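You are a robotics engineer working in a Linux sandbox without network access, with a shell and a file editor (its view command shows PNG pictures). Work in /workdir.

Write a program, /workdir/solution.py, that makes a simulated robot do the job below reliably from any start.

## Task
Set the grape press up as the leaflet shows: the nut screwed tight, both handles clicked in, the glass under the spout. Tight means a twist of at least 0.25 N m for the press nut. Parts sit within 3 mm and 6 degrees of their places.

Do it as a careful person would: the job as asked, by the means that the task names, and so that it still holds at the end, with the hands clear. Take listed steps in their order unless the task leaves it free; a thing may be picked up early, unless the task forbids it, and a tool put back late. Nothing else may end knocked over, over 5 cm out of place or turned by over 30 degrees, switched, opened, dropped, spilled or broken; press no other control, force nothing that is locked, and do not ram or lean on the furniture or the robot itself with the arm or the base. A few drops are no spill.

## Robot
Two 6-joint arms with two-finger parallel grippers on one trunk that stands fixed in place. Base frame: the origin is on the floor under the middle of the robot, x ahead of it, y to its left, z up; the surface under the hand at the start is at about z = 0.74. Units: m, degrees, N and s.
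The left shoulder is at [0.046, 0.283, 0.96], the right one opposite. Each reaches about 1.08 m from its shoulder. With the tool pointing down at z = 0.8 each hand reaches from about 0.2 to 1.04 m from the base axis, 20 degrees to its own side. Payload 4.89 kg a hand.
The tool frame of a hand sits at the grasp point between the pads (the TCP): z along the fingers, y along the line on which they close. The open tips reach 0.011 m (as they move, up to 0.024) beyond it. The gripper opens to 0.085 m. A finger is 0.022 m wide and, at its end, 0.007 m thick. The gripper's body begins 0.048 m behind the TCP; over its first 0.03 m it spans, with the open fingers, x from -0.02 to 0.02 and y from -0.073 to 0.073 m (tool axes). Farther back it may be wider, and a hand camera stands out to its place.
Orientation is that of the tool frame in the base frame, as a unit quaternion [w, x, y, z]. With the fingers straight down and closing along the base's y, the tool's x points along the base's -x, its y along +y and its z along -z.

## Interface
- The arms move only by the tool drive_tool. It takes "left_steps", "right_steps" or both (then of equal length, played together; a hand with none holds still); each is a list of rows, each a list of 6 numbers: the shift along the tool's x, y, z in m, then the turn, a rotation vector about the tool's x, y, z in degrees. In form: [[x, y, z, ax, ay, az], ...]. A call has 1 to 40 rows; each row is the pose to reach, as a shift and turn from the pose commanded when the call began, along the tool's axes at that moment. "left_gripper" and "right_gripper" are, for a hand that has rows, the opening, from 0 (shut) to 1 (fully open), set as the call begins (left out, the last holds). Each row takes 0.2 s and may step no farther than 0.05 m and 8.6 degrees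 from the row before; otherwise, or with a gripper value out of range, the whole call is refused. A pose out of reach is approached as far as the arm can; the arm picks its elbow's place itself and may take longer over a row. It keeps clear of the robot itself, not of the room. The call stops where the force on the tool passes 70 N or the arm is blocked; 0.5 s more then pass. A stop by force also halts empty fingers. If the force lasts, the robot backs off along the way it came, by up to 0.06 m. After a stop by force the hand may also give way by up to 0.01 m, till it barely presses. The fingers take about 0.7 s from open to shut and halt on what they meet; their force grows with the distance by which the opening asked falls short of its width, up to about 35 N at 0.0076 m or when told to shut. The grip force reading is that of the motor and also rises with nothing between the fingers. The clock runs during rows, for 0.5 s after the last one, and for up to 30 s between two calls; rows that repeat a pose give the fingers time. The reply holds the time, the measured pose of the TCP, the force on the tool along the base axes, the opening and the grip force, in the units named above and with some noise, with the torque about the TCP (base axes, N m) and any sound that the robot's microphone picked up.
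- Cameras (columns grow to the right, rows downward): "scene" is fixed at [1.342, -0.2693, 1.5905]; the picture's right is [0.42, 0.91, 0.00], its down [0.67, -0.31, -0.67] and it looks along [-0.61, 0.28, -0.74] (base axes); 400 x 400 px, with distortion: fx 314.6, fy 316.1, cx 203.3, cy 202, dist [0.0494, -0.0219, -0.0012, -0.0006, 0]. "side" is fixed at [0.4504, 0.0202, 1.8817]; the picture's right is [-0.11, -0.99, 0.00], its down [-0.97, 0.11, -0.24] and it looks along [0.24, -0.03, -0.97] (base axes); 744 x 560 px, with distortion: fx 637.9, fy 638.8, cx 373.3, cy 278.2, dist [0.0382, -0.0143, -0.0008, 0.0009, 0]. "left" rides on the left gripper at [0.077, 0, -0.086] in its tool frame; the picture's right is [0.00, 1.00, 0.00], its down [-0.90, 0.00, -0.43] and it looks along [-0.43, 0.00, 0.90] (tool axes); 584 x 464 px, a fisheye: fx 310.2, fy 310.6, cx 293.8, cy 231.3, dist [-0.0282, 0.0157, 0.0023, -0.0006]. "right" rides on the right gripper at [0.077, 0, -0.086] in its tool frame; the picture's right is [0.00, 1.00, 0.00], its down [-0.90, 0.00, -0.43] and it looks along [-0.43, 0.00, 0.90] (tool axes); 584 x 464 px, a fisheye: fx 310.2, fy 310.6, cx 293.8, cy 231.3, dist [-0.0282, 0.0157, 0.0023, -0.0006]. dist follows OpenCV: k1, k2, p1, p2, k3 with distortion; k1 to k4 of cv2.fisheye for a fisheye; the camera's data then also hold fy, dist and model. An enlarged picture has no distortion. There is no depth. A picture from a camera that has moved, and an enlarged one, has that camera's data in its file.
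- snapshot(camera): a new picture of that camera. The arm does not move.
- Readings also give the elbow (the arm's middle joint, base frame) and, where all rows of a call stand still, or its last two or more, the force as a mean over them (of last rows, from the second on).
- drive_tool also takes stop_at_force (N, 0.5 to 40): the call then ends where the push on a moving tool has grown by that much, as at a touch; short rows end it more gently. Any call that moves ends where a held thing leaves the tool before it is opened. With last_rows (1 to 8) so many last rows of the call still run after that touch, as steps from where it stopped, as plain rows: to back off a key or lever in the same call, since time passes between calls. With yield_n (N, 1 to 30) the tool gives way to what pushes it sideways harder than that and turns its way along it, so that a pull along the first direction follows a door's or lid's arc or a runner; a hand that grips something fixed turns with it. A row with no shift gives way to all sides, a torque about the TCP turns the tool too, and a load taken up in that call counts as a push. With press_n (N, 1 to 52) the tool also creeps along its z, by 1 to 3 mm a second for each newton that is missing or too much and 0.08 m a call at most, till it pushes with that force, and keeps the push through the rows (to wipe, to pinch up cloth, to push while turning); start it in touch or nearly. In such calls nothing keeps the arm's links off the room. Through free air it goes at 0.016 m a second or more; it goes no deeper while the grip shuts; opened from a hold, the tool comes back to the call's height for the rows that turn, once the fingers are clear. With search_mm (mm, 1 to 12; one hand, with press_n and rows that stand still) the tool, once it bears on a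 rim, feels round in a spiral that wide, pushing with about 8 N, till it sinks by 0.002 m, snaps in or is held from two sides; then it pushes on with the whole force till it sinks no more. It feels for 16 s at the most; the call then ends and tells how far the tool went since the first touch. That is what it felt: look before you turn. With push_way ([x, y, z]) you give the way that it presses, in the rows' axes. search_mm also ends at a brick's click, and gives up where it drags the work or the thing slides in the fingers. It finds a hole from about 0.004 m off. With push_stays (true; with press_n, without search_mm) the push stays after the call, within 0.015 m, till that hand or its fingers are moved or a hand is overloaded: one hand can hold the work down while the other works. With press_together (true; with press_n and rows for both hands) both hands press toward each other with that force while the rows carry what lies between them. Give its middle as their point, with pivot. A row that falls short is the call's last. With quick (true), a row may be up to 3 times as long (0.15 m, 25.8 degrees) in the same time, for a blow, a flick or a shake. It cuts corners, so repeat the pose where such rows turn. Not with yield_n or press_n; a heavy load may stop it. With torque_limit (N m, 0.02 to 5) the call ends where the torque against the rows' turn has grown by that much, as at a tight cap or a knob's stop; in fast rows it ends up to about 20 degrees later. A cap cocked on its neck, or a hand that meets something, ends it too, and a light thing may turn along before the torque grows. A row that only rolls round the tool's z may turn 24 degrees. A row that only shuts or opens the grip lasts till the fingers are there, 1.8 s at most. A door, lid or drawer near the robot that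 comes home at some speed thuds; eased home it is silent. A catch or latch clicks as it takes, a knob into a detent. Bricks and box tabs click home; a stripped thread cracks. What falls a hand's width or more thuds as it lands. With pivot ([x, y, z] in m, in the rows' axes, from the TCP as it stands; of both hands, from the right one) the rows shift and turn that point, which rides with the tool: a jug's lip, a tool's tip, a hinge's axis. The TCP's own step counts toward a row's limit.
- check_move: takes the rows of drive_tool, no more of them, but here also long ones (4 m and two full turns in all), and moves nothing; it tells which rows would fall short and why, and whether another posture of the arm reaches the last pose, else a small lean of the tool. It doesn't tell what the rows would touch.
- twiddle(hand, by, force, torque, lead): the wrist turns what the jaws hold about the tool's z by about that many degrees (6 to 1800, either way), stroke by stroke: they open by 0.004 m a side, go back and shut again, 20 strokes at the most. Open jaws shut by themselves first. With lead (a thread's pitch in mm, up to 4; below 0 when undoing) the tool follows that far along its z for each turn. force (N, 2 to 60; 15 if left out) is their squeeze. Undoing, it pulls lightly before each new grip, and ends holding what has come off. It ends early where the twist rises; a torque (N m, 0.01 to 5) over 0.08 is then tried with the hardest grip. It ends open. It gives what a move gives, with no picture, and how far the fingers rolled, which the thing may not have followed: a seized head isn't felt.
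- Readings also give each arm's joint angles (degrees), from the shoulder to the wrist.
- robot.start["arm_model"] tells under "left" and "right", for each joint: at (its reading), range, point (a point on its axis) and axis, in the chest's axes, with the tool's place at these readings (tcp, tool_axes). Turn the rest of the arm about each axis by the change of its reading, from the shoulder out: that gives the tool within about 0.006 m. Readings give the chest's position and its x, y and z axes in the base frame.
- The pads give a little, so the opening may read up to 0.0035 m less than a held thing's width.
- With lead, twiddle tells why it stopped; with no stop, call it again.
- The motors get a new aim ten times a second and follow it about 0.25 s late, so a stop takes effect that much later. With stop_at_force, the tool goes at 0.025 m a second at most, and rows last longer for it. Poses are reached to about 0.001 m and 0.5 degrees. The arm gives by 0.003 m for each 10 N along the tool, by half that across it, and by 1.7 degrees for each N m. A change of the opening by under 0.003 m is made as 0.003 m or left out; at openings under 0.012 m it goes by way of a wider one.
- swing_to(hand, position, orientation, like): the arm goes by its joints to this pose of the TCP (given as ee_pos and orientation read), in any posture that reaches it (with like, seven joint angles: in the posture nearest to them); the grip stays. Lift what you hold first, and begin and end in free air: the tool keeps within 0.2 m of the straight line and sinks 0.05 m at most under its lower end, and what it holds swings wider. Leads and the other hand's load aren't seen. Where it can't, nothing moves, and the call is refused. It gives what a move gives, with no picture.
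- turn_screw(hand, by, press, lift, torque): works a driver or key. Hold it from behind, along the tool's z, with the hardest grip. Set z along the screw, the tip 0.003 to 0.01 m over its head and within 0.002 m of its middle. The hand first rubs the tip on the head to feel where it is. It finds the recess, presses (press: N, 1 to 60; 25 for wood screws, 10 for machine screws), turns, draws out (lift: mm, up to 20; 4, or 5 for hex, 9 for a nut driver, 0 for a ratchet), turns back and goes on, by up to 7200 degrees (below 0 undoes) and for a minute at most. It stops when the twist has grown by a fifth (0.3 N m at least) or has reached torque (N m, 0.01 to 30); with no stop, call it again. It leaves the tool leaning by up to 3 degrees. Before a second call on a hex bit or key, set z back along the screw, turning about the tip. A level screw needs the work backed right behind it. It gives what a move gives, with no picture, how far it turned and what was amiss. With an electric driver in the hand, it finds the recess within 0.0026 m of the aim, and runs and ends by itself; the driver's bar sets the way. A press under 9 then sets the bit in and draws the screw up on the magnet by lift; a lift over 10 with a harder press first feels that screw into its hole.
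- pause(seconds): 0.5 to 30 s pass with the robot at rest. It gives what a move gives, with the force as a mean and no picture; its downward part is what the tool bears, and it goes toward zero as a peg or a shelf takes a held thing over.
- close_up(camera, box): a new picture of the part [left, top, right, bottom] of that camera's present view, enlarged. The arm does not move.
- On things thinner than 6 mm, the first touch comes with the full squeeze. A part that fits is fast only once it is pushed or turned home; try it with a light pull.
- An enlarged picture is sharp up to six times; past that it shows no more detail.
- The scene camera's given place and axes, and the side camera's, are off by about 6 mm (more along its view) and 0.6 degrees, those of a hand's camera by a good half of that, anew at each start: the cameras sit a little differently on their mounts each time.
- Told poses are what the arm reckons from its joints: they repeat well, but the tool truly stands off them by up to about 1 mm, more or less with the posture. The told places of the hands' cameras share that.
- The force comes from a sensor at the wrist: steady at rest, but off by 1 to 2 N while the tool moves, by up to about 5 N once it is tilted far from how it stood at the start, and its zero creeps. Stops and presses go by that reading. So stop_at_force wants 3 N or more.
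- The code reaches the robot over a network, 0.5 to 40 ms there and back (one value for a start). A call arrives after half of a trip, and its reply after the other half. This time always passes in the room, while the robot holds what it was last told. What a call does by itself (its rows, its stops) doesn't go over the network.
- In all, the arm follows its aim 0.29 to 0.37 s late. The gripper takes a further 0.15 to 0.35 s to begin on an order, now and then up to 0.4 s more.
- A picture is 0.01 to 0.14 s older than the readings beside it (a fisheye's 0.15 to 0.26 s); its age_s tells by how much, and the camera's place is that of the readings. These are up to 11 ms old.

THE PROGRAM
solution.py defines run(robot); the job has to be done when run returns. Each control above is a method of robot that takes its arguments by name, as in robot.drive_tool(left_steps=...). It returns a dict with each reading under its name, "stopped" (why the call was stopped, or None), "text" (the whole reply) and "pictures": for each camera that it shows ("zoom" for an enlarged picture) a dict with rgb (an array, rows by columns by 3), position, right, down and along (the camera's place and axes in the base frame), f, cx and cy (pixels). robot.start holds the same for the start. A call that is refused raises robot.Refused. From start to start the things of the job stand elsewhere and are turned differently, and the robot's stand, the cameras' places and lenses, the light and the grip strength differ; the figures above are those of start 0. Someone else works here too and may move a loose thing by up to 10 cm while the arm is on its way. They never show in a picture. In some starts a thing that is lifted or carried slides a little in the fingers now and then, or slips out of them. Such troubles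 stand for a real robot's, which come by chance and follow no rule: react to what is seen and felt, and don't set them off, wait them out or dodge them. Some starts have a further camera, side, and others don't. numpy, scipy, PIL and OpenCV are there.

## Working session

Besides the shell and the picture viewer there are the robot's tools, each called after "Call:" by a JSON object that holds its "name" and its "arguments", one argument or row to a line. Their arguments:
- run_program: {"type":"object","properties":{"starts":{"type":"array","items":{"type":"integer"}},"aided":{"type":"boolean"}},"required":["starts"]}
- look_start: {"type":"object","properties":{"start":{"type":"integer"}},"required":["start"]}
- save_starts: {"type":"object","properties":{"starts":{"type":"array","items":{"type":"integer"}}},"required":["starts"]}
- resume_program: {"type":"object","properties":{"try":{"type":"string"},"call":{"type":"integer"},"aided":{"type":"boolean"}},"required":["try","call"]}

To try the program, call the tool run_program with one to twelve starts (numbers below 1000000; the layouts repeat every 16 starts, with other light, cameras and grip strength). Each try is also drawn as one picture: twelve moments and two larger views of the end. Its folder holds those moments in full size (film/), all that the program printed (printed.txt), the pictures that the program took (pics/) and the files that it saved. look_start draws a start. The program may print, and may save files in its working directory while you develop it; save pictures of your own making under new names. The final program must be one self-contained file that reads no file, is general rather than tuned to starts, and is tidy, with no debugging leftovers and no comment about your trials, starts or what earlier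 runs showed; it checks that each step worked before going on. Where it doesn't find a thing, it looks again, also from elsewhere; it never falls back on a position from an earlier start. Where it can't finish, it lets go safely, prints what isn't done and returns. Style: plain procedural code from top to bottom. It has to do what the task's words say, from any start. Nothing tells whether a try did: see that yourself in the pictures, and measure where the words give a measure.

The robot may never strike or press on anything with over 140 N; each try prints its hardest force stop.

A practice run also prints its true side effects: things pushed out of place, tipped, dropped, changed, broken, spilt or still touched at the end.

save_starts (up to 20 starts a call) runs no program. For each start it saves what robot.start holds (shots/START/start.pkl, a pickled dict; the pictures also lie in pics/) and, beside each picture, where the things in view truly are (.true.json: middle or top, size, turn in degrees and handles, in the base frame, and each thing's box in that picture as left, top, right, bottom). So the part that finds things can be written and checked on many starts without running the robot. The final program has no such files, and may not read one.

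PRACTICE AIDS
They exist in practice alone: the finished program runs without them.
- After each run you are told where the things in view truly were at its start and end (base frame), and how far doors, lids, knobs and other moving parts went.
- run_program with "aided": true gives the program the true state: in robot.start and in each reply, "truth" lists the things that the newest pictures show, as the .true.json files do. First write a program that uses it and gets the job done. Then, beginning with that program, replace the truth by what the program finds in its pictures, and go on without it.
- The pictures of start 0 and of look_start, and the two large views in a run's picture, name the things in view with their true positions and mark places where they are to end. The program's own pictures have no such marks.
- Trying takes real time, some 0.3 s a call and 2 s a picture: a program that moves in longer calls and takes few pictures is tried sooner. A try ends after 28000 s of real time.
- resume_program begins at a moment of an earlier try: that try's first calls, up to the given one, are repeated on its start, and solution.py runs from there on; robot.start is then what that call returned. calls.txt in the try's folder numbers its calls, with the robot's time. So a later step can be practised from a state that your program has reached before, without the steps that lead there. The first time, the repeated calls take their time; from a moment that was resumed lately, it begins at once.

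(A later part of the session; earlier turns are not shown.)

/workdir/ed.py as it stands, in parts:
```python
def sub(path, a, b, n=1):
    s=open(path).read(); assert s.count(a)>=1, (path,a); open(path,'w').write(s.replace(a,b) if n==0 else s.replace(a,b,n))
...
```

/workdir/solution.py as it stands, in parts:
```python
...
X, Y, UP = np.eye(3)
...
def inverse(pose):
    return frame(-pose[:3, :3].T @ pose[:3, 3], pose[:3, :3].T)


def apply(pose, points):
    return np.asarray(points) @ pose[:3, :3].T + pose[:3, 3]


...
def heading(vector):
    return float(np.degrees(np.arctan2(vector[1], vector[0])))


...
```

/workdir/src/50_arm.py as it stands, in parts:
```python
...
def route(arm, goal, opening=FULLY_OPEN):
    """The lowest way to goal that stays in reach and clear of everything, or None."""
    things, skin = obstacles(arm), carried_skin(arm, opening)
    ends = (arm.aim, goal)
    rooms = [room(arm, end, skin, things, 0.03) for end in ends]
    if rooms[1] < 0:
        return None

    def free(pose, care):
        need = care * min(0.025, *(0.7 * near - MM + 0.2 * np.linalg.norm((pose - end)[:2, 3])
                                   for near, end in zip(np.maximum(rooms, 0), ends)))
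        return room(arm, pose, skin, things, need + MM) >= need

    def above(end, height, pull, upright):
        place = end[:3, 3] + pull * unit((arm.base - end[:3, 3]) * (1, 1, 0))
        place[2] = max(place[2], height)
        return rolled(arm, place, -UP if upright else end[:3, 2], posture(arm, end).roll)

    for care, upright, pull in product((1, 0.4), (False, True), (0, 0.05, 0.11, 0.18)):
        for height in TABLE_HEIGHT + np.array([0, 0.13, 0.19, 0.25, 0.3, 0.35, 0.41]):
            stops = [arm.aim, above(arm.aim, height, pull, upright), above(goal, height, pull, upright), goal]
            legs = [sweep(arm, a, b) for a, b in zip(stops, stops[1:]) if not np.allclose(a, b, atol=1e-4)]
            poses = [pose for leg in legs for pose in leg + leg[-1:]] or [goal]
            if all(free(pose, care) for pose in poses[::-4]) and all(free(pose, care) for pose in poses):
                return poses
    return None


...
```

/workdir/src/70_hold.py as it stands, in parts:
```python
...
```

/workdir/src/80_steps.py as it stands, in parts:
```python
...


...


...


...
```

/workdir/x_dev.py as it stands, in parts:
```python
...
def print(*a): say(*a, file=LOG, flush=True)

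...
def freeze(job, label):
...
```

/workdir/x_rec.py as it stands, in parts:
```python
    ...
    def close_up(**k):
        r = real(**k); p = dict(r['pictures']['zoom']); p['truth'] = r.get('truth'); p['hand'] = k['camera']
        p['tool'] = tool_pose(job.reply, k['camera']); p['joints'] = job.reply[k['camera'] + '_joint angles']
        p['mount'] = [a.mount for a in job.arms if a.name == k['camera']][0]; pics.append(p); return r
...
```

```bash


def set_press(job, pose):
    """Note where the press is, and with it all that is mounted on it."""
    for part in job.parts:
        if part.seat:
            part.pose = pose @ on_press(job, part)
    job.press.pose = pose


def refit_press(job, views, reach, mounted=()):
    """Correct the press's pose by views of it and of these mounted parts; returns whether all views show it."""
    model = joined([Record(model=FINE_PRESS, pose=np.eye(4))]
                   + [Record(model=part.model, pose=on_press(job, part)) for part in mounted if not part.model.clear])
    views = screened(job, views, job.press)
    spread = (reach / MM, reach / MM, 0.7, 0.15, 0.15, reach / MM / 2)
    pose = fit_pose(views, model, job.press.pose, reach, spread, 1200)
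    borne = [support([view], model, pose, 1200, 1.6) for view in views]
    print("press", step_text(pose, job.press.pose), np.round(borne, 2))
    if not views or min(borne) < 0.33:
        return False
    set_press(job, pose)
    return True


def find_press(arm):
    job = arm.job
    for x, y in ((0.66, 0.03), (0.56, 0.12), (0.76, 0.12), (0.66, -0.1)):
        views = overview(arm, [(x, y * arm.side, TABLE_HEIGHT + 0.1)], 0.42)
        volume = edge_volume(views, np.array([0.3, -0.4, TABLE_HEIGHT]), np.array([1.0, 0.4, TABLE_HEIGHT + 0.15]), 0.004)
        found = pick_out(views, volume, PRESS_KIND, [TABLE_HEIGHT], 1, [])
        if found:
            print("found press", show(found[0].pose), round(found[0].support, 2))
            return set_press(job, found[0].pose)
    raise RuntimeError("the press isn't to be seen")


def sight_press(arm):
    """See from several sides where the press stands; if it has moved far, find it anew."""
    job = arm.job
    for _ in range(3):
        views = gather(arm, vantages(arm, job.press, 0.32, (12, 32, 50), 3), centre_of(job.press), 0.125)
        if refit_press(job, views, 0.002) or refit_press(job, views, 0.014):
            return
        find_press(arm)
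    raise RuntimeError("the press can't be made out")


def calibrate(arm):
    """Find how the arm's camera truly sits on its mount, from views of the press."""
    job, loose = arm.job, (20, 20, 1, 0.1, 0.1, 5)
    for _ in range(4):
        find_press(arm)
        poses = vantages(arm, job.press, 0.3, (12, 32, 55), 4) + vantages(arm, job.press, 0.23, (12, 32), 3)[::-1]
        views = gather(arm, poses, centre_of(job.press), 0.125)
        pose = fit_pose(views, PRESS, job.press.pose, 0.014, loose, 500, True)
        pose = fit_pose(views, FINE_PRESS, pose, 0.002, loose, 1200, True)
        borne = [support([view], FINE_PRESS, pose, 1200) for view in views]
        print("calibration", arm.name, np.round(borne, 2))
        if len(views) > 3 and min(borne) > max(0.3, 0.6 * max(borne)):
            arm.correction = inverse(views[0].tool @ arm.mount) @ views[0].camera
            return set_press(job, pose)
    raise RuntimeError(f"the {arm.name} camera can't be calibrated")


# ---------------------------------------------------------------- the things on the table

NEAR_PLACES = ((0.54, 0.2), (0.69, 0.2), (0.84, 0.2), (0.84, 0.36), (0.69, 0.36), (0.54, 0.36))
ALL_PLACES = ((0.44, 0.02), (0.44, 0.17), (0.6, 0.17), (0.76, 0.17), (0.9, 0.02), (0.9, 0.17), (0.9, 0.33), (0.76, 0.33),
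              (0.76, 0.47), (0.6, 0.47), (0.6, 0.33), (0.44, 0.33), (0.44, 0.47))


def survey(arm, places):
    """Wide views of places on the arm's side of the table, told by their x and their way out from the press."""
    middle = arm.job.press.pose[1, 3]
    return overview(arm, [(x, middle + arm.side * y, TABLE_HEIGHT) for x, y in places], 0.39)


def search_box(views):
    """The corners of the space above the table that these views show."""
    corners = np.concatenate([on_level(view, [(0, 0), (0, 1), (1, 0), (1, 1)] * np.array(view.rgb.shape[1::-1]), TABLE_HEIGHT)
                              for view in views])
    return (np.r_[np.maximum(corners.min(0)[:2], (0.3, -0.7)), TABLE_HEIGHT],
            np.r_[np.minimum(corners.max(0)[:2], (1.1, 0.7)), TABLE_HEIGHT + 0.07])


def busy_patterns(job):
    """The triangles of the basket and the print, whose many edges would mislead a search."""
    tops = {PRESS_KIND: PRESS_TOP, LEAFLET_KIND: LEAFLET_TOP}
    return [apply(thing.pose, tops[thing.kind].triangles) for thing in job.things if thing.kind in tops]


def find_large(job, views, kind):
    """Find the leaflet or the boards anew; returns whether all were found."""
    job.things = [thing for thing in job.things if thing.kind is not kind]
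    volume = edge_volume(views, *search_box(views), 0.003, busy_patterns(job))
    found = pick_out(views, volume, kind, [TABLE_HEIGHT], kind.count, [job.press])
    print("found", kind.name, [(show(thing.pose), round(thing.support, 2)) for thing in found])
    job.things += found
    return len(found) == kind.count


def find_parts(job, views):
    """Find those parts, and their holders, whose places aren't known."""
    if not views:
        return
    volume = edge_volume(views, *search_box(views), 0.002, busy_patterns(job), 0.16)
    small = job.parts + job.fixtures
    for thing in small:
        if thing.pose is not None and thing not in [arm.held for arm in job.arms]:
            erase(volume, thing)
    for kind in SEARCH_ORDER:
        missing = [thing for thing in small if thing.kind is kind and thing.pose is None]
        if missing:
            floors = [TABLE_HEIGHT + BOARD_HEIGHT] + [TABLE_HEIGHT] * bool(kind.grips)
            known = [thing for thing in job.things if thing.pose is not None and thing.model is not TABLE]
            doubts = [place for doubted, place in job.doubts if doubted is kind]
            for thing, found in zip(missing, pick_out(views, volume, kind, floors, len(missing), known, doubts)):
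                thing.pose = found.pose
                erase(volume, thing)
                print("found", kind.name, show(thing.pose), round(found.support, 2))


def search_round(job, place):
    corners = ((-0.06, -0.07), (0.06, -0.07), (0.06, 0.07), (-0.06, 0.07))
    find_parts(job, overview(call_arm(job, place), [(place[0] + x, place[1] + y, TABLE_HEIGHT) for x, y in corners], 0.36))


def search_table(job):
    views = []
    for arm in job.arms:
        park(other_arm(arm))
        views += survey(arm, ALL_PLACES)
    find_parts(job, views)
    if job.grate.pose is None:
        job.grate.pose = job.holder.pose


def lose(part):
    part.last_seen, part.pose, part.seat = centre_of(part), None, None


def locate(job, kind):
    """A loose part of this kind, the arm that is to take it, and close views of it."""
    for _ in range(8):
        loose = [part for part in job.parts if part.kind is kind and not part.seat]
        known = [part for part in loose if part.pose is not None]
        lost = [part for part in loose if part.pose is None and part.last_seen is not None]
        if lost:
            place, lost[0].last_seen = lost[0].last_seen, None
            search_round(job, place)
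        elif known:
            part = min(known, key=lambda part: part.failures + np.linalg.norm(on_press(job, part)[:2, 3]))
            arm = call_arm(job, centre_of(part))
            views = close_views(arm, part, (15, 30, 45), 2, part.model.radius + 0.02)
            if refit(job, views, part, kind.twins):
                return part, arm, views
            job.doubts.append((kind, centre_of(part)))
            lose(part)
        else:
            search_table(job)
    raise RuntimeError(f"no loose {kind.name} is to be seen")
E
cat > src/70_hold.py <<'E'
# ---------------------------------------------------------------- planning grips

TAKING_SPARE = 0.012
LEAVING_SPARE = 0.008
BACK = shift(z=-0.045)
LIFT = 0.05


def raised(pose, height):
    return shift(z=height) @ pose


def merit(arm, poses, opening, things):
    """How well the hand fits at these poses: by its least room, its ease and its roll. None if it doesn't."""
    stances = [posture(arm, pose) for pose in poses]
    ease, free = min(stance.ease for stance in stances), 0.006
    for pose in poses if ease > 0.05 else ():
        free = room(arm, pose, hand_at(opening).skin, things, free)
        if free < 0.0008:
            return None
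    return -0.004 / free + 2 * min(ease, 0.6) - abs(stances[0].roll) / 300 if ease > 0.05 else None


def holds(arm, part, pose, grips, spare, offsets=(LIFT * UP,)):
    """For each of the grips with which the hand fits round the part at this pose and at these offsets from it:
    its merit, and the best of the poses that are the same to the part."""
    things, found = obstacles(arm, part), {}
    if len(part.kind.alike) > 2 and angle_between(pose[:3, 2], UP) > 2:
        level = unit(np.cross(UP, pose[:3, 2]))
        pose = frame(pose[:3, 3], np.array([np.cross(level, pose[:3, 2]), level, pose[:3, 2]]).T)
    for grip, alike in product(grips, part.kind.alike):
        tool = pose @ alike @ grip.pose
        if tool[2, 2] < 0.1:
            poses = [tool, tool @ shift(z=-0.02), tool @ BACK] + [shift(*offset) @ tool for offset in offsets]
            worth = merit(arm, poses, grip.width + spare, things)
            if worth is not None and (grip not in found or worth > found[grip].merit):
                found[grip] = Record(merit=worth, pose=pose @ alike)
    return found


def plans_between(starts, ends):
    """The grips that fit at both places, the best first."""
    plans = [Record(grip=grip, start=starts[grip].pose, end=ends[grip].pose,
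                    merit=(starts[grip].merit + ends[grip].merit) / 2 - grip.cost) for grip in starts if grip in ends]
    return sorted(plans, key=lambda plan: -plan.merit)


def perches(arm, part):
    """Poses in which the part could be put down on the freest spots of the arm's parts board."""
    job = arm.job
    boards = [thing for thing in job.things if thing.model is BOARD and (thing.pose - job.press.pose)[1, 3] * arm.side > 0]
    things = [thing for thing in obstacles(arm, part) if thing.model not in (TABLE, BOARD)]
    spots = [apply(board.pose, (x, y, BOARD_HEIGHT)) for board in boards
             for x in np.linspace(-0.085, 0.085, 5) for y in np.linspace(-0.07, 0.07, 5)]
    free = [clearance(spot + np.outer((0.01, 0.05, 0.1), UP), things, 0.13) for spot in spots]
    poses = []
    for k in np.argsort(free)[::-1][:4]:
        for yaw, perch in product(range(0, 360, 45), part.kind.perches):
            axes = turn((0, 0, yaw)) @ perch
            pose = frame(spots[k] - axes @ part.model.middle * (1, 1, 0) - (part.model.corners @ axes[2]).min() * UP, axes)
            if clearance(apply(pose, part.model.skin), things, 0.011) > 0.01:
                poses.append(pose)
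    return poses


def plans_aside(arm, part, starts, next_grips=None):
    """Plans that put the part on the board, if next grips are given so that one of them can take it there."""
    choices = []
    for pose in perches(arm, part):
        plans = plans_between(starts, holds(arm, part, pose, starts, LEAVING_SPARE))
        if plans and next_grips is None:
            choices.append((plans[0].merit, plans))
        elif plans:
            onward = plans_between(holds(arm, part, pose, next_grips, TAKING_SPARE), next_grips)
            choices += [(plans[0].merit + plan.merit, plans) for plan in onward[:1]]
        if len(choices) == 6:
            break
    return max(choices, key=lambda choice: choice[0], default=(0, []))[1]


# ---------------------------------------------------------------- taking and putting down

def let_go(arm, opening):
    """Open the fingers and draw them back."""
    arm.held = None
    drive(arm, [arm.aim] * 3, opening)
    glide(arm, straight(arm.aim, arm.aim @ BACK, 0.015))


def take(arm, part, plans, views):
    """Close the fingers on the part and lift it, by the first plan to which there is a way; returns that plan."""
    job = arm.job
    plan = next((plan for plan in plans[:8] if route(arm, plan.start @ plan.grip.pose @ BACK, plan.grip.width + TAKING_SPARE)),
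                plans[0])
    grip, opening, part.pose = plan.grip, plan.grip.width + TAKING_SPARE, plan.start
    print("plan", len(plans), round(plan.merit, 2), round(grip.cost, 2), grip.pose[:3].round(3).tolist())
    reach(arm, part.pose @ grip.pose @ BACK, opening)
    last = [look(arm, centre_of(part), part.model.radius + 0.01)]
    views = screened(job, views + last + last, part)
    pose = fit_pose(views, part.model, part.pose, 0.002, (5, 5, 5, 5, 5, 5))
    borne = support(views[-1:], part.model, pose, slack=2.5)
    print("before taking", step_text(pose, part.pose), round(borne, 2))
    if borne < 0.7 * part.kind.least:
        lose(part)
        raise RuntimeError(f"the {part.kind.name} has moved")
    part.pose, goal = pose, pose @ grip.pose
    blocked = feel(arm, goal, 5, 0.004) and np.linalg.norm((arm.aim - goal)[:3, 3]) > 0.003
    short = (inverse(arm.aim) @ goal)[2, 3]
    if not blocked:
        drive(arm, [arm.aim] * 4, 0)
    print("grip", arm.opening, round(short * 1000, 1), reading(arm, "gripper_force"), reading(arm, "wrist_force"))
    if blocked or not -0.004 < arm.opening - grip.width < 0.003:
        let_go(arm, opening)
        raise RuntimeError(f"the fingers didn't get round the {part.kind.name}")
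    arm.held, arm.grip, arm.grasp = part, grip, shift(z=short) @ inverse(grip.pose)
    glide(arm, straight(arm.aim, raised(arm.aim, LIFT), 0.01))
    return plan


def check_hold(arm):
    """See whether the held part has slid in the fingers; returns whether it could be made out."""
    part = arm.held
    view = look(arm, centre_of(part), part.model.radius + 0.01)
    own = [changed(view, camera=arm.mount @ arm.correction, screens=hand_at(arm.opening).screens)]
    kept = fit_pose(own, part.model, arm.grasp, 0.001, (0.1, 0.3, 0.1, 0.3, 0.5, 1))
    grasp, borne = kept, support(own, part.model, kept, slack=2.5)
    text = [step_text(kept, arm.grasp), round(borne, 2)]
    sight = unit(apply(kept, part.model.middle) - own[0].camera[:3, 3])
    for span in (0.002, 0.005, 0.01):
        slid = fit_pose(own, part.model, arm.grasp, span, (span / MM, 0.5, span / MM, 0.5, 2 * span / MM, 1.5))
        moved = np.linalg.norm(np.cross(apply(slid, part.model.corners) - apply(kept, part.model.corners), sight), axis=1).max()
        other = support(own, part.model, slid, slack=2.5)
        text += [step_text(slid, arm.grasp), round(other, 2), round(moved * 1000, 1)]
        if moved > MM and other > borne + 0.1:
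            grasp, borne = slid, other
            text.append("SLID")
        if borne > 0.7:
            break
    print("in hand", *text)
    arm.grasp, part.pose = grasp, view.tool @ grasp
    return borne > 0.65 * part.kind.least


def put_down(arm, pose):
    """Put the held part down at this pose on a board."""
    part = arm.held
    reach(arm, raised(pose, LIFT) @ inverse(arm.grasp))
    check_hold(arm)
    glide(arm, straight(arm.aim, raised(pose, LIFT) @ inverse(arm.grasp), 0.01))
    feel(arm, raised(pose, 0.01) @ inverse(arm.grasp), 5, 0.004) or feel(arm, raised(arm.aim, -0.03), 3, 0.001)
    let_go(arm, arm.grip.width + LEAVING_SPARE)
    print("put down", part.kind.name, show(part.pose))


def put_aside(arm):
    """Put the held part on a free spot of the board, however it is held."""
    grip = changed(arm.grip, pose=inverse(arm.grasp))
    plans = plans_aside(arm, arm.held, {grip: Record(merit=0, pose=arm.held.pose)})
    if not plans:
        raise RuntimeError(f"there is no room for the {arm.held.kind.name}")
    put_down(arm, plans[0].end)


def fetch(job, seat):
    """Take a part for this seat, if need be after putting it down another way.
    Returns the arm and the pose on the press to which it is to bring the part."""
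    for _ in range(3):
        part, first, views = locate(job, seat.kind)
        part.failures += 1
        for arm in (first, other_arm(first)):
            park(other_arm(arm))
            offsets = seat.way @ job.press.pose[:3, :3].T
            ends = holds(arm, part, job.press.pose @ goal_of(job, seat), part.kind.grips, LEAVING_SPARE, offsets)
            starts = holds(arm, part, part.pose, part.kind.grips, TAKING_SPARE)
            print("holds", arm.name, len(starts), len(ends))
            if plans := plans_between(starts, ends):
                plan = take(arm, part, plans, views)
                part.failures = 0
                return arm, inverse(job.press.pose) @ plan.end
            if plans := starts and ends and plans_aside(arm, part, starts, ends):
                put_down(arm, take(arm, part, plans, views).end)
                part.failures = 0
                break
    raise RuntimeError(f"there is no way to hold the {seat.kind.name}")


# ---------------------------------------------------------------- mounting

def seat_tool(arm, goal, offset=(0, 0, 0)):
    """The tool's pose with the held part at goal, shifted by offset; both in the press's frame."""
    return arm.job.press.pose @ shift(*offset) @ goal @ inverse(arm.grasp)


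def height_over(arm, goal):
    return (on_press(arm.job, arm.held) - goal)[2, 3]


def check_seat(arm, goal):
    """Look at the held part, then at the press round goal; returns whether the press could be made out."""
    job = arm.job
    if not check_hold(arm):
        raise RuntimeError(f"the {arm.held.kind.name} doesn't sit well in the fingers")
    view = look(arm, apply(job.press.pose, goal[:3, 3] * (0.7, 0.7, 0.8)), 0.1)
    return refit_press(job, [view], 0.003, [part for part in job.parts if part.seat])


def bring(arm, seat, goal):
    """Carry the held part along the seat's way in, looking at both ends of it; returns whether that way was free."""
    reach(arm, seat_tool(arm, goal, seat.way[0]))
    if not check_seat(arm, goal):
        sight_press(arm)
        reach(arm, seat_tool(arm, goal, seat.way[0]))
        check_hold(arm)
    if any(feel(arm, seat_tool(arm, goal, offset), 6, 0.006) for offset in seat.way[1:]):
        return False
    check_seat(arm, goal)
    return not feel(arm, seat_tool(arm, goal, seat.way[-1]), 6)


def settle(arm, goal, slack):
    """Lower the held part into its seat; where it lands on a rim, feel for the way in. Returns whether it is in."""
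    feel(arm, raised(arm.aim, -height_over(arm, goal) - slack), 4, 0.001)
    print("touch", round(height_over(arm, goal) * 1000, 1), reading(arm, "wrist_force"))
    if height_over(arm, goal) > slack:
        drive(arm, [arm.aim] * 2, press_n=8, search_mm=3, push_way=(-UP @ arm.aim[:3, :3]).tolist())
        print("search", round(height_over(arm, goal) * 1000, 1))
    return height_over(arm, goal) < slack


def slide_in(arm, goal):
    """Slide the held part, which stands on the press's base, to its goal."""
    glide(arm, [raised(arm.aim, MM)])
    feel(arm, raised(seat_tool(arm, goal), height_over(arm, goal)), 3, 0.001)
    feel(arm, raised(arm.aim, -3 * MM), 3, 0.001)
    print("slid", show(on_press(arm.job, arm.held)), reading(arm, "wrist_force"))


def mount(job, seat):
    """Fetch a part and set it in its seat; returns the arm that did."""
    arm, goal = fetch(job, seat)
    part = arm.held
    for _ in range(3):
        if bring(arm, seat, goal) and settle(arm, goal, seat.slack):
            if seat.way[-1][0]:
                slide_in(arm, goal)
            let_go(arm, arm.grip.width + LEAVING_SPARE)
            part.seat, part.fast = seat, False
            return arm
        glide(arm, straight(arm.aim, raised(arm.aim, max(seat.way[-1][2] - height_over(arm, goal), 0.005)), 0.005))
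    raise RuntimeError(f"the {part.kind.name} doesn't go in")
E
cat > src/80_steps.py <<'E'
# ---------------------------------------------------------------- checking the work

def occupant(job, seat):
    return next((part for part in job.parts if part.seat is seat), None)


def layer(job, number):
    return [seat for seat in job.seats if seat.layer == number]


def upright(pose, place):
    """The upright pose over a place, with this pose's height and heading."""
    return frame((*place[:2], pose[2, 3]), turn((0, 0, heading(pose[:3, 0]))))


def place_of(job, seat):
    """Where a seat is on the press; those of the handles go with the nut."""
    if seat.kind is HANDLE_KIND:
        return upright(on_press(job, job.nut), (0, 0)) @ seat.pose
    return seat.pose


def goal_of(job, seat):
    """Where a part is best brought: a block goes with the layer that its notches are to straddle."""
    if seat.kind is not BLOCK_KIND:
        return place_of(job, seat)
    drift = np.mean([(on_press(job, occupant(job, lower)) - lower.pose)[:3, 3] for lower in layer(job, seat.layer - 1)], 0)
    return seat.pose @ shift(drift @ seat.pose[:3, 0])


def sits_well(job, part):
    """Whether a part is near its place; the first tries at a seat are held to a closer measure."""
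    seat, pose = part.seat, on_press(job, part)
    place = place_of(job, seat)
    gap = apply(pose, part.model.middle) - apply(place, part.model.middle)
    gap[2] -= np.clip(gap[2], -seat.travel, 0)
    angle = angle_between(pose[:3, 2], UP)
    if part.kind in (GRATE_KIND, HALF_KIND, BLOCK_KIND):
        angle = min(np.degrees(np.linalg.norm(difference(pose @ alike, place)[3:])) for alike in part.kind.alike)
    print("SITS", part.kind.name, (gap * 1000).round(1), round(angle, 1))
    strictness = 0.75 if seat.misses < 2 else 1
    return np.linalg.norm(gap) < 3 * MM * strictness and angle < 6 * strictness


def inspect(arm, seats):
    """Look at the parts in these seats; those that aren't in place count as loose again. Returns whether all are."""
    job = arm.job
    parts = [part for part in job.parts if part.seat in seats]
    for count in (2, 4) if parts else ():
        views = close_views(arm, occupant(job, [seat for seat in seats if occupant(job, seat)][-1]), (30, 45), count, 0.085)
        refit_press(job, views, 0.002)
        headings = [spin(z=angle) for angle in range(12, 180, 12)]
        seen = [part for part in parts if refit(job, views, part, headings if part is job.nut else ())]
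        good = [part for part in seen if sits_well(job, part)]
        if len(good) == len(parts):
            return True
    for part in parts:
        if part not in good:
            print("The", part.kind.name, "isn't in its place.")
            part.seat.misses += 1
            part.seat = None
            if part not in seen:
                lose(part)
    return not parts


def audit(arm):
    """Check the press, the grate, the glass, and the stack from its top down to the first sound layer."""
    job = arm.job
    sight_press(arm)
    for number in range(HANDLE_LAYER, 0, -1):
        seats = layer(job, number)
        if inspect(arm, seats) and all(occupant(job, seat) for seat in seats):
            break
    for number in (0, HANDLE_LAYER + 1):
        inspect(arm, layer(job, number))


# ---------------------------------------------------------------- the nut and the handles

THREAD_PITCH = 0.0017
NUT_HOME = 0.2037
NUT_TORQUE = 0.42


def twist(arm, angle, **options):
    """Turn the tool and the nut clockwise about the spindle; returns whether that was stopped."""
    start, axis, nut = arm.aim, arm.job.press.pose, arm.job.nut
    count = int(angle / 6) + 1
    poses = [axis @ spin(z=-angle * (k + 1) / count) @ inverse(axis) @ start for k in range(count)]
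    stopped = drive(arm, poses + poses[-1:] * 2, **options)
    turned = (heading(start[:3, 1]) - heading(arm.aim[:3, 1]) + 90) % 360 - 90
    nut.pose = nut.pose @ spin(z=-turned)
    nut.pose[2, 3] = max(nut.pose[2, 3] - THREAD_PITCH * turned / 360, axis[2, 3] + NUT_HOME)
    return stopped is not None


def grip_nut(arm):
    """Grip the nut's hub with the wrist wound back; returns what the torque reads with free fingers."""
    job, grip = arm.job, NUT_KIND.grips[0]
    job.nut.pose = upright(job.nut.pose, job.press.pose[:3, 3])
    tool = min((job.nut.pose @ alike @ grip.pose for alike in NUT_KIND.alike),
               key=lambda tool: abs(posture(arm, tool).roll + 75))
    reach(arm, raised(tool, 0.03), grip.width + TAKING_SPARE)
    if feel(arm, tool, 6, 0.004) and (arm.aim - tool)[2, 3] > 0.004:
        raise RuntimeError("the fingers didn't get round the nut")
    zero = reading(arm, "torque")[2]
    drive(arm, [arm.aim] * 4, 0)
    return zero


def tighten(arm, nut):
    """Screw the nut down stroke by stroke, and turn on in small steps until it takes the full twist."""
    for _ in range(24):
        zero, felt = grip_nut(arm), 0
        stopped = twist(arm, min(180, 160 - posture(arm, arm.aim).roll), press_n=3, torque_limit=0.15)
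        print("stroke", arm.opening, round(posture(arm, arm.aim).roll), show(on_press(arm.job, nut)), reading(arm, "torque"), reading(arm, "wrist_force"))
        for _ in range(15 if stopped else 0):
            if felt > NUT_TORQUE or posture(arm, arm.aim).roll > 165:
                break
            twist(arm, 4)
            felt = reading(arm, "torque")[2] - zero
            print("fine", round(felt, 2), reading(arm, "wrist_force"))
        drive(arm, [arm.aim] * 3, arm.opening + TAKING_SPARE)
        glide(arm, straight(arm.aim, raised(arm.aim, 0.03), 0.015))
        if felt > NUT_TORQUE:
            break
    if not inspect(arm, [nut.seat]) or felt < NUT_TORQUE or on_press(arm.job, nut)[2, 3] > NUT_HOME + 2.5 * MM:
        raise RuntimeError("the nut isn't tight")


def click(arm, handle):
    """Press the handle home with the tips of the shut fingers."""
    job = arm.job
    top = apply(job.press.pose @ place_of(job, handle.seat), (0, 0, HANDLE.corners[:, 2].max() + tip_reach(0)))
    tools = [rolled(arm, top, -UP, roll) for roll in sorted(range(-120, 121, 30), key=lambda roll: abs(roll - posture(arm, arm.aim).roll))]
    reach(arm, raised(tools[0], 0.03), 0)
    if not feel(arm, raised(tools[0], -0.004), 4, 0.002):
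        raise RuntimeError("the handle isn't to be felt")
    print("top", ((arm.aim - tools[0])[:3, 3] * 1000).round(1))
    for force in (20, 27, 34):
        drive(arm, [arm.aim] * 6, press_n=force)
        print("push", force, ((arm.aim - tools[0])[:3, 3] * 1000).round(1), reading(arm, "wrist_force"))
        if snapped := "snap" in job.reply["text"]:
            break
    sunk = (arm.aim - tools[0])[2, 3] < 0.5 * MM
    glide(arm, straight(arm.aim, raised(tools[0], 0.04), 0.01))
    if not (inspect(arm, layer(job, HANDLE_LAYER)) and (snapped or sunk)):
        raise RuntimeError("the handle hasn't clicked in")


# ---------------------------------------------------------------- the job

HANDLE_LAYER = 6


def make_seat(number, kind, place, yaw, way, slack=3, travel=0, fasten=None):
    """A place for a part, and the offsets by which the part gets there, in the press's frame (mm).
    It may come to rest within slack of that height, and goes down by travel as it is fastened."""
    return Record(layer=number, kind=kind, pose=frame(np.array(place) * MM, turn((0, 0, yaw))), way=np.array(way) * MM,
                  slack=slack * MM, travel=travel * MM, fasten=fasten, misses=0)


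def leaflet_steps():
    """The seats in the leaflet's order."""
    return [make_seat(0, GRATE_KIND, (92.5, 0, 78.3), 0, [(25, 0, 155), (5, 0, 60), (0, 0, 23)]),
            *[make_seat(1, HALF_KIND, (0, 0, 130), 90 - 90 * side,
                        [(0, 14 * side, 110), (0, 14 * side, 30), (0, 0, 22)], 4) for side in BOTH],
            *[make_seat(2, BLOCK_KIND, (27 * side, 0, 162), 90, [(0, 0, 80), (0, 0, 12)]) for side in BOTH],
            *[make_seat(3, BLOCK_KIND, (0, 27 * side, 174.2), 0, [(0, 0, 68), (0, 0, 12)]) for side in BOTH],
            make_seat(4, PLATE_KIND, (0, 0, 183.6), 0, [(0, 0, 70), (0, 0, 48)]),
            make_seat(5, NUT_KIND, (0, 0, 214), 0, [(0, 0, 40), (0, 0, 18)], 4, 11, tighten),
            *[make_seat(6, HANDLE_KIND, (48 * side, 0, 37), 0, [(0, 0, 45), (0, 0, 19)], 4, 1, click) for side in BOTH],
            make_seat(7, GLASS_KIND, (133, 0, 14), 0, [(22, 0, 60), (12, 0, 6)])]


def make_job(robot):
    job = Record(robot=robot, reply=robot.start, seats=leaflet_steps(), doubts=[], surveyed=False)
    job.press = Record(kind=PRESS_KIND, model=PRESS, pose=None)
    job.parts = [Record(kind=kind, model=kind.model, pose=None, seat=None, fast=False, last_seen=None, failures=0)
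                 for kind in PART_KINDS for _ in range(kind.count)]
    job.fixtures = [Record(kind=kind, model=kind.model, pose=None) for kind in (HOLDER_KIND, STAND_KIND, STAND_KIND)]
    job.things = [Record(kind=None, model=TABLE, pose=shift(z=TABLE_HEIGHT)), job.press, *job.parts, *job.fixtures]
    job.grate, job.nut, job.holder = (next(thing for thing in job.things if thing.kind is kind)
                                      for kind in (GRATE_KIND, NUT_KIND, HOLDER_KIND))
    job.arms = [make_arm(job, name) for name in ("left", "right")]
    return job


def get_bearings(job):
    """Calibrate the cameras and find everything on the table."""
    for arm in job.arms:
        arm.correction = np.eye(4)
        park(arm)
    find_press(job.arms[0])
    surveys = {arm: [] for arm in job.arms}
    for places in (NEAR_PLACES, ALL_PLACES):
        for arm in job.arms:
            surveys[arm] += survey(arm, places)
            park(arm)
        views = sum(surveys.values(), [])
        if find_large(job, views, LEAFLET_KIND):
            break
    for arm in job.arms:
        calibrate(arm)
        park(arm)
        for view in surveys[arm]:
            view.camera = view.camera @ arm.correction
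    for kind in (LEAFLET_KIND, BOARD_KIND):
        find_large(job, views, kind)
    find_parts(job, views)
    job.grate.pose, job.surveyed = job.holder.pose, True


def open_seats(job):
    """The seats whose parts are missing or not yet fastened."""
    return [seat for seat in job.seats if not occupant(job, seat) or seat.fasten and not occupant(job, seat).fast]


def working_arm(job):
    """The arm that is nearer to the press; the other one is sent out of its way."""
    arm = min(job.arms, key=lambda arm: np.linalg.norm((arm.aim - job.press.pose)[:2, 3]))
    park(other_arm(arm))
    return arm


def fill(job, seat):
    """Do the next thing that this seat needs."""
    part = occupant(job, seat)
    if part:
        seat.fasten(working_arm(job), part)
        part.fast = True
    elif not inspect(mount(job, seat), layer(job, seat.layer)):
        raise RuntimeError(f"the {seat.kind.name} has to be set again")


def recover(job):
    """After a setback: empty the hands and, if one of them was at the press, check what stands there."""
    arm = working_arm(job)
    at_press = np.linalg.norm((arm.aim - job.press.pose)[:2, 3]) < 0.2
    for each in job.arms:
        if each.held:
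            put_aside(each)
    if at_press:
        audit(arm)


def withdraw(job):
    """Put down what is still held and take the hands away."""
    for arm in job.arms:
        try:
            if arm.held:
                feel(arm, raised(arm.aim, TABLE_HEIGHT - arm.aim[2, 3]), 4, 0.005)
                let_go(arm, arm.opening + LEAVING_SPARE)
            park(arm)
        except (RuntimeError, job.robot.Refused) as setback:
            print("Setback:", setback)


def work(job):
    setbacks, shaken, checked = 0, False, False
    while setbacks < 12 and not checked:
        try:
            if not job.surveyed:
                get_bearings(job)
                freeze(job, "bearings")
            elif shaken:
                recover(job)
            elif open_seats(job):
                fill(job, open_seats(job)[0])
                freeze(job, "open%d" % len(open_seats(job)))
            else:
                audit(working_arm(job))
                checked = not open_seats(job)
            shaken = False
        except (RuntimeError, job.robot.Refused) as setback:
            print("Setback:", setback)
            setbacks, shaken = setbacks + 1, True
            freeze(job, "setback%d" % setbacks)
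    withdraw(job)
    for seat in open_seats(job):
        print("Not done: the", seat.kind.name, "isn't in its place.")
E
cat > x_dev.py <<'E'
import pickle, base64, zlib, time, traceback, io, types
np.set_printoptions(suppress=True, linewidth=200)
def show(pose): return '%s yaw %.1f tilt %.1f' % (np.round(pose[:3, 3] * 1000, 1), heading(pose[:3, 0]), angle_between(pose[:3, 2], UP))
def step_text(a, b): return '[%s]' % ' '.join('%.1f' % v for v in difference(a, b) * [1000, 1000, 1000, 57, 57, 57])
ALL_KINDS = {k.name: k for k in (PRESS_KIND, LEAFLET_KIND, BOARD_KIND) + SEARCH_ORDER}
DEV = Record(calls=0, pics=[], states={}, last_truth=None, t0=time.time())

say = print
LOG = open('log.txt', 'w')
def print(*a): say(*a, file=LOG, flush=True)

class Proxy:
    def __init__(self, robot):
        self.real = robot; self.start = robot.start; self.Refused = robot.Refused
    def __getattr__(self, name):
        def call(**k):
            r = getattr(self.real, name)(**k); DEV.calls += 1
            extra = [l for l in r['text'].split('\n') if not l.startswith(('left_', 'right_', 'chest', 'time', 'truth', 'stopped')) and 'joints allow' not in l]
            if name == 'close_up':
                DEV.last_truth = r.get('truth')
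            elif r.get('stopped') and 'as was asked' not in r['stopped'] or extra:
                print('   [%d %s: %s | %s]' % (DEV.calls, name, (r.get('stopped') or '').split('; the commanded')[0], extra))
            return r
        return call

plain_look = look
def look(arm, *a):
    v = plain_look(arm, *a); job = arm.job
    DEV.pics.append(dict(call=DEV.calls, jpg=cv2.imencode('.png', v.rgb)[1], camera=v.camera, f=v.f, centre=v.centre, tool=v.tool, hand=arm.name, mount=arm.mount,
                         opening=arm.opening, truth=DEV.last_truth, held=arm.held.kind.name if arm.held else None, grasp=arm.grasp,
                         things=[(t.kind.name, t.pose) for t in job.things if t.kind and t.pose is not None]))
    note = ''
    if arm.held and DEV.last_truth:
        pose = v.tool @ arm.grasp; c = apply(pose, arm.held.model.middle)
        t = min(DEV.last_truth, key=lambda t: np.linalg.norm(c - t['centre']))
        note = 'TRUE held off (tool axes) %s tilt %s (thought %.0f)' % (((t['centre'] - c) @ v.tool[:3, :3] * 1000).round(1), t['tilt'], angle_between(pose[:3, 2], UP))
    print('   (pic %d call %d t=%.0f)' % (len(DEV.pics) - 1, DEV.calls, job.reply['time']), note)
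    return v

def registry():
    reg = {n: v for n, v in globals().items() if n.isupper() and n != 'DEV' and isinstance(v, Record) or isinstance(v, types.FunctionType)}
    reg['Record'] = Record
    for k in PART_KINDS: reg.update({'%s/%d' % (k.name, i): g for i, g in enumerate(k.grips)})
    return reg

def freeze(job, label):
    names = {id(v): n for n, v in registry().items()}; names[id(job.robot)] = 'robot'
    f = io.BytesIO(); p = pickle.Pickler(f); p.persistent_id = lambda o: names.get(id(o))
    reply, job.reply = job.reply, {k: v for k, v in job.reply.items() if k not in ('pictures', 'truth')}
    p.dump(job); job.reply = reply
    while label in DEV.states: label += 'x'
    DEV.states[label] = dict(calls=DEV.calls, job=f.getvalue()); print('== STATE', label, 'call', DEV.calls, 't', job.reply['time'], 'real', round(time.time() - DEV.t0), 'cpu', round(time.process_time()))
    pickle.dump(DEV.states, open('states.pkl', 'wb'))

def thaw(robot, st):
    reg = registry(); reg['robot'] = robot
    u = pickle.Unpickler(io.BytesIO(st['job'])); u.persistent_load = reg.__getitem__
    DEV.calls = st['calls']
    return u.load()

def run(robot):
    robot = Proxy(robot)
    try:
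        job = thaw(robot, pickle.loads(zlib.decompress(base64.b64decode(STATE)))) if STATE else make_job(robot)
        script(job)
        say('open', len(open_seats(job)))
    except Exception:
        print(traceback.format_exc()); say(traceback.format_exc()[-120:]); freeze(job, 'crash')
    finally:
        pickle.dump(DEV.pics, open('pics.pkl', 'wb'))
E
cat > x_s1.py <<'E'
def script(job):
    work(job)
E
python build.py x_dev.py x_s1.py && python -m pyflakes solution.py; wc -l src/*.py | tail -1
```

```text
 1692 total
python3.13: No module named pyflakes
```

```bash
cd /workdir && python - <<'E'
from ed import *
import re
for p in ('src/50_arm.py','src/70_hold.py','src/80_steps.py'):
    s=open(p).read(); s=re.sub(r'(?<![_a-z])reach\(arm','go_to(arm',s); open(p,'w').write(s)
p='src/50_arm.py'
sub(p,"def above(end, height, pull, upright)","def above(end, height, pull, plumb)")
sub(p,"-UP if upright else","-UP if plumb else")
sub(p,"for care, upright, pull in","for care, plumb, pull in")
sub(p,"above(arm.aim, height, pull, upright), above(goal, height, pull, upright)","above(arm.aim, height, pull, plumb), above(goal, height, pull, plumb)")
p='src/70_hold.py'
sub(p,"def perches(arm, part)","def free_places(arm, part)")
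sub(p,"for pose in perches(arm, part)","for pose in free_places(arm, part)")
p='src/80_steps.py'
sub(p,'''        if inspect(arm, seats) and all(occupant(job, seat) for seat in seats):
            break
''','''        if inspect(arm, seats) and all(occupant(job, seat) for seat in seats) or job.nut.fast:
            break
''')
sub(p,'''    if at_press:
        audit(arm)
''','''    for seat, part in product(open_seats(job)[:1], job.parts):
        place = job.press.pose @ place_of(job, seat)
        if (part.kind is seat.kind and part.pose is None and part.last_seen is not None and not occupant(job, seat)
                and np.linalg.norm((part.last_seen - place[:3, 3])[:2]) < 0.05):
            part.pose, part.seat, part.fast = place, seat, False
    if at_press:
        audit(arm)
''')
E
cat > x_s1.py <<'E'
def final_truth(job):
    pic = job.robot.start['pictures']['scene']; h, w = pic['rgb'].shape[:2]
    T = job.robot.close_up(camera='scene', box=[0, 0, w - 1, h - 1]).get('truth')
    if not T: return
    press = [t for t in T if t['name'] == 'grape press'][0]
    believed = job.press.pose; c = apply(believed, (0.035, 0, 0))
    print('FINAL press believed-true', ((c - press['centre'])[:2] * 1000).round(1), round((heading(believed[:3, 0]) - press['yaw'] + 180) % 360 - 180, 1))
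    for t in sorted(T, key=lambda t: t['centre'][2]):
        if t is not press and 'board' != t['name'][-5:] or 'half' in t['name']:
            print('FINAL %-18s' % t['name'], (apply(inverse(believed), t['centre']) * 1000).round(1), 'yaw', round((t['yaw'] - heading(believed[:3, 0]) + 180) % 360 - 180), 'tilt', t['tilt'])

def script(job):
    work(job)
    final_truth(job)
E
python build.py x_dev.py x_s1.py && cat > chk.py <<'E'
"""names used but never defined"""
import ast,builtins,sys,symtable
src=open(sys.argv[1] if len(sys.argv)>1 else 'solution.py').read()
top=symtable.symtable(src,'s','exec');defined={s.get_name() for s in top.get_symbols() if s.is_assigned() or s.is_imported()}|set(dir(builtins))
used=set()
def walk(t):
    for s in t.get_symbols():
        if s.is_referenced() and (s.is_global() or t is top):
            used.add(s.get_name())
            if s.get_name() not in defined: print('undefined',s.get_name(),'in',t.get_name())
        if t is not top and s.is_local() and s.get_name() in defined-set(dir(builtins)) and '-v' in sys.argv: print('shadow',s.get_name(),'in',t.get_name())
        if t is not top and s.is_local() and not s.is_referenced() and s.get_name()!='_' and not t.get_children() and '-v' in sys.argv: print('unused local',s.get_name(),'in',t.get_name())
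    for c in t.get_children(): walk(c)
walk(top)
print('unused:',sorted(defined-set(dir(builtins))-used))
E
python chk.py solution.py -v
```

```text
shadow x in shift
shadow x in spin
shadow a in angle_between
shadow a in swing
shadow low in make_bulk
shadow low in prism
shadow x in prism
shadow x in lathe
shadow a in lathe
shadow k in lathe
unused local .0 in genexpr
shadow low in tube
shadow x in tube
shadow a in skin_points
shadow a in mesh
shadow low in clearance
shadow side in gripper
shadow side in make_grips
shadow x in make_kind
shadow k in make_kind
shadow a in hidden
unused local .0 in genexpr
unused local .0 in genexpr
shadow calibrate in fit_pose
shadow side in fit_pose
unused local .0 in genexpr
shadow a in genexpr
unused local .0 in genexpr
shadow side in genexpr
shadow low in edge_volume
unused local count in top_outline
shadow k in best_matches
unused local model in views_of
unused local pose in views_of
unused local .0 in genexpr
unused local .0 in genexpr
unused local .0 in genexpr
unused local local in overlap
shadow x in tool_pose
unused local .0 in genexpr
unused local ahead in posture
unused local ignored in obstacles
shadow k in straight
unused local first in sweep
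unused local last in sweep
unused local lean in sweep
shadow a in sweep
shadow a in route
unused local .0 in genexpr
unused local .0 in genexpr
unused local .0 in genexpr
unused local thing in covers_of
unused local covers in screened
shadow a in vantages
shadow k in vantages
shadow k in lambda
unused local arm in gather
unused local focus in gather
unused local distance in overview
unused local target in overview
unused local .0 in genexpr
shadow x in find_press
unused local middle in survey
shadow x in survey
unused local tops in busy_patterns
shadow x in search_round
unused local .0 in genexpr
shadow k in free_places
shadow x in free_places
unused local .0 in genexpr
unused local .0 in genexpr
unused local .0 in genexpr
unused local number in layer
unused local .0 in genexpr
unused local headings in inspect
unused local .0 in genexpr
shadow k in twist
unused local .0 in genexpr
shadow travel in make_seat
shadow side in leaflet_steps
unused local .0 in genexpr
shadow a in step_text
unused local .0 in genexpr
shadow a in print
shadow k in call
shadow a in look
shadow k in registry
shadow k in freeze
unused: ['ALL_KINDS', 'run']
```

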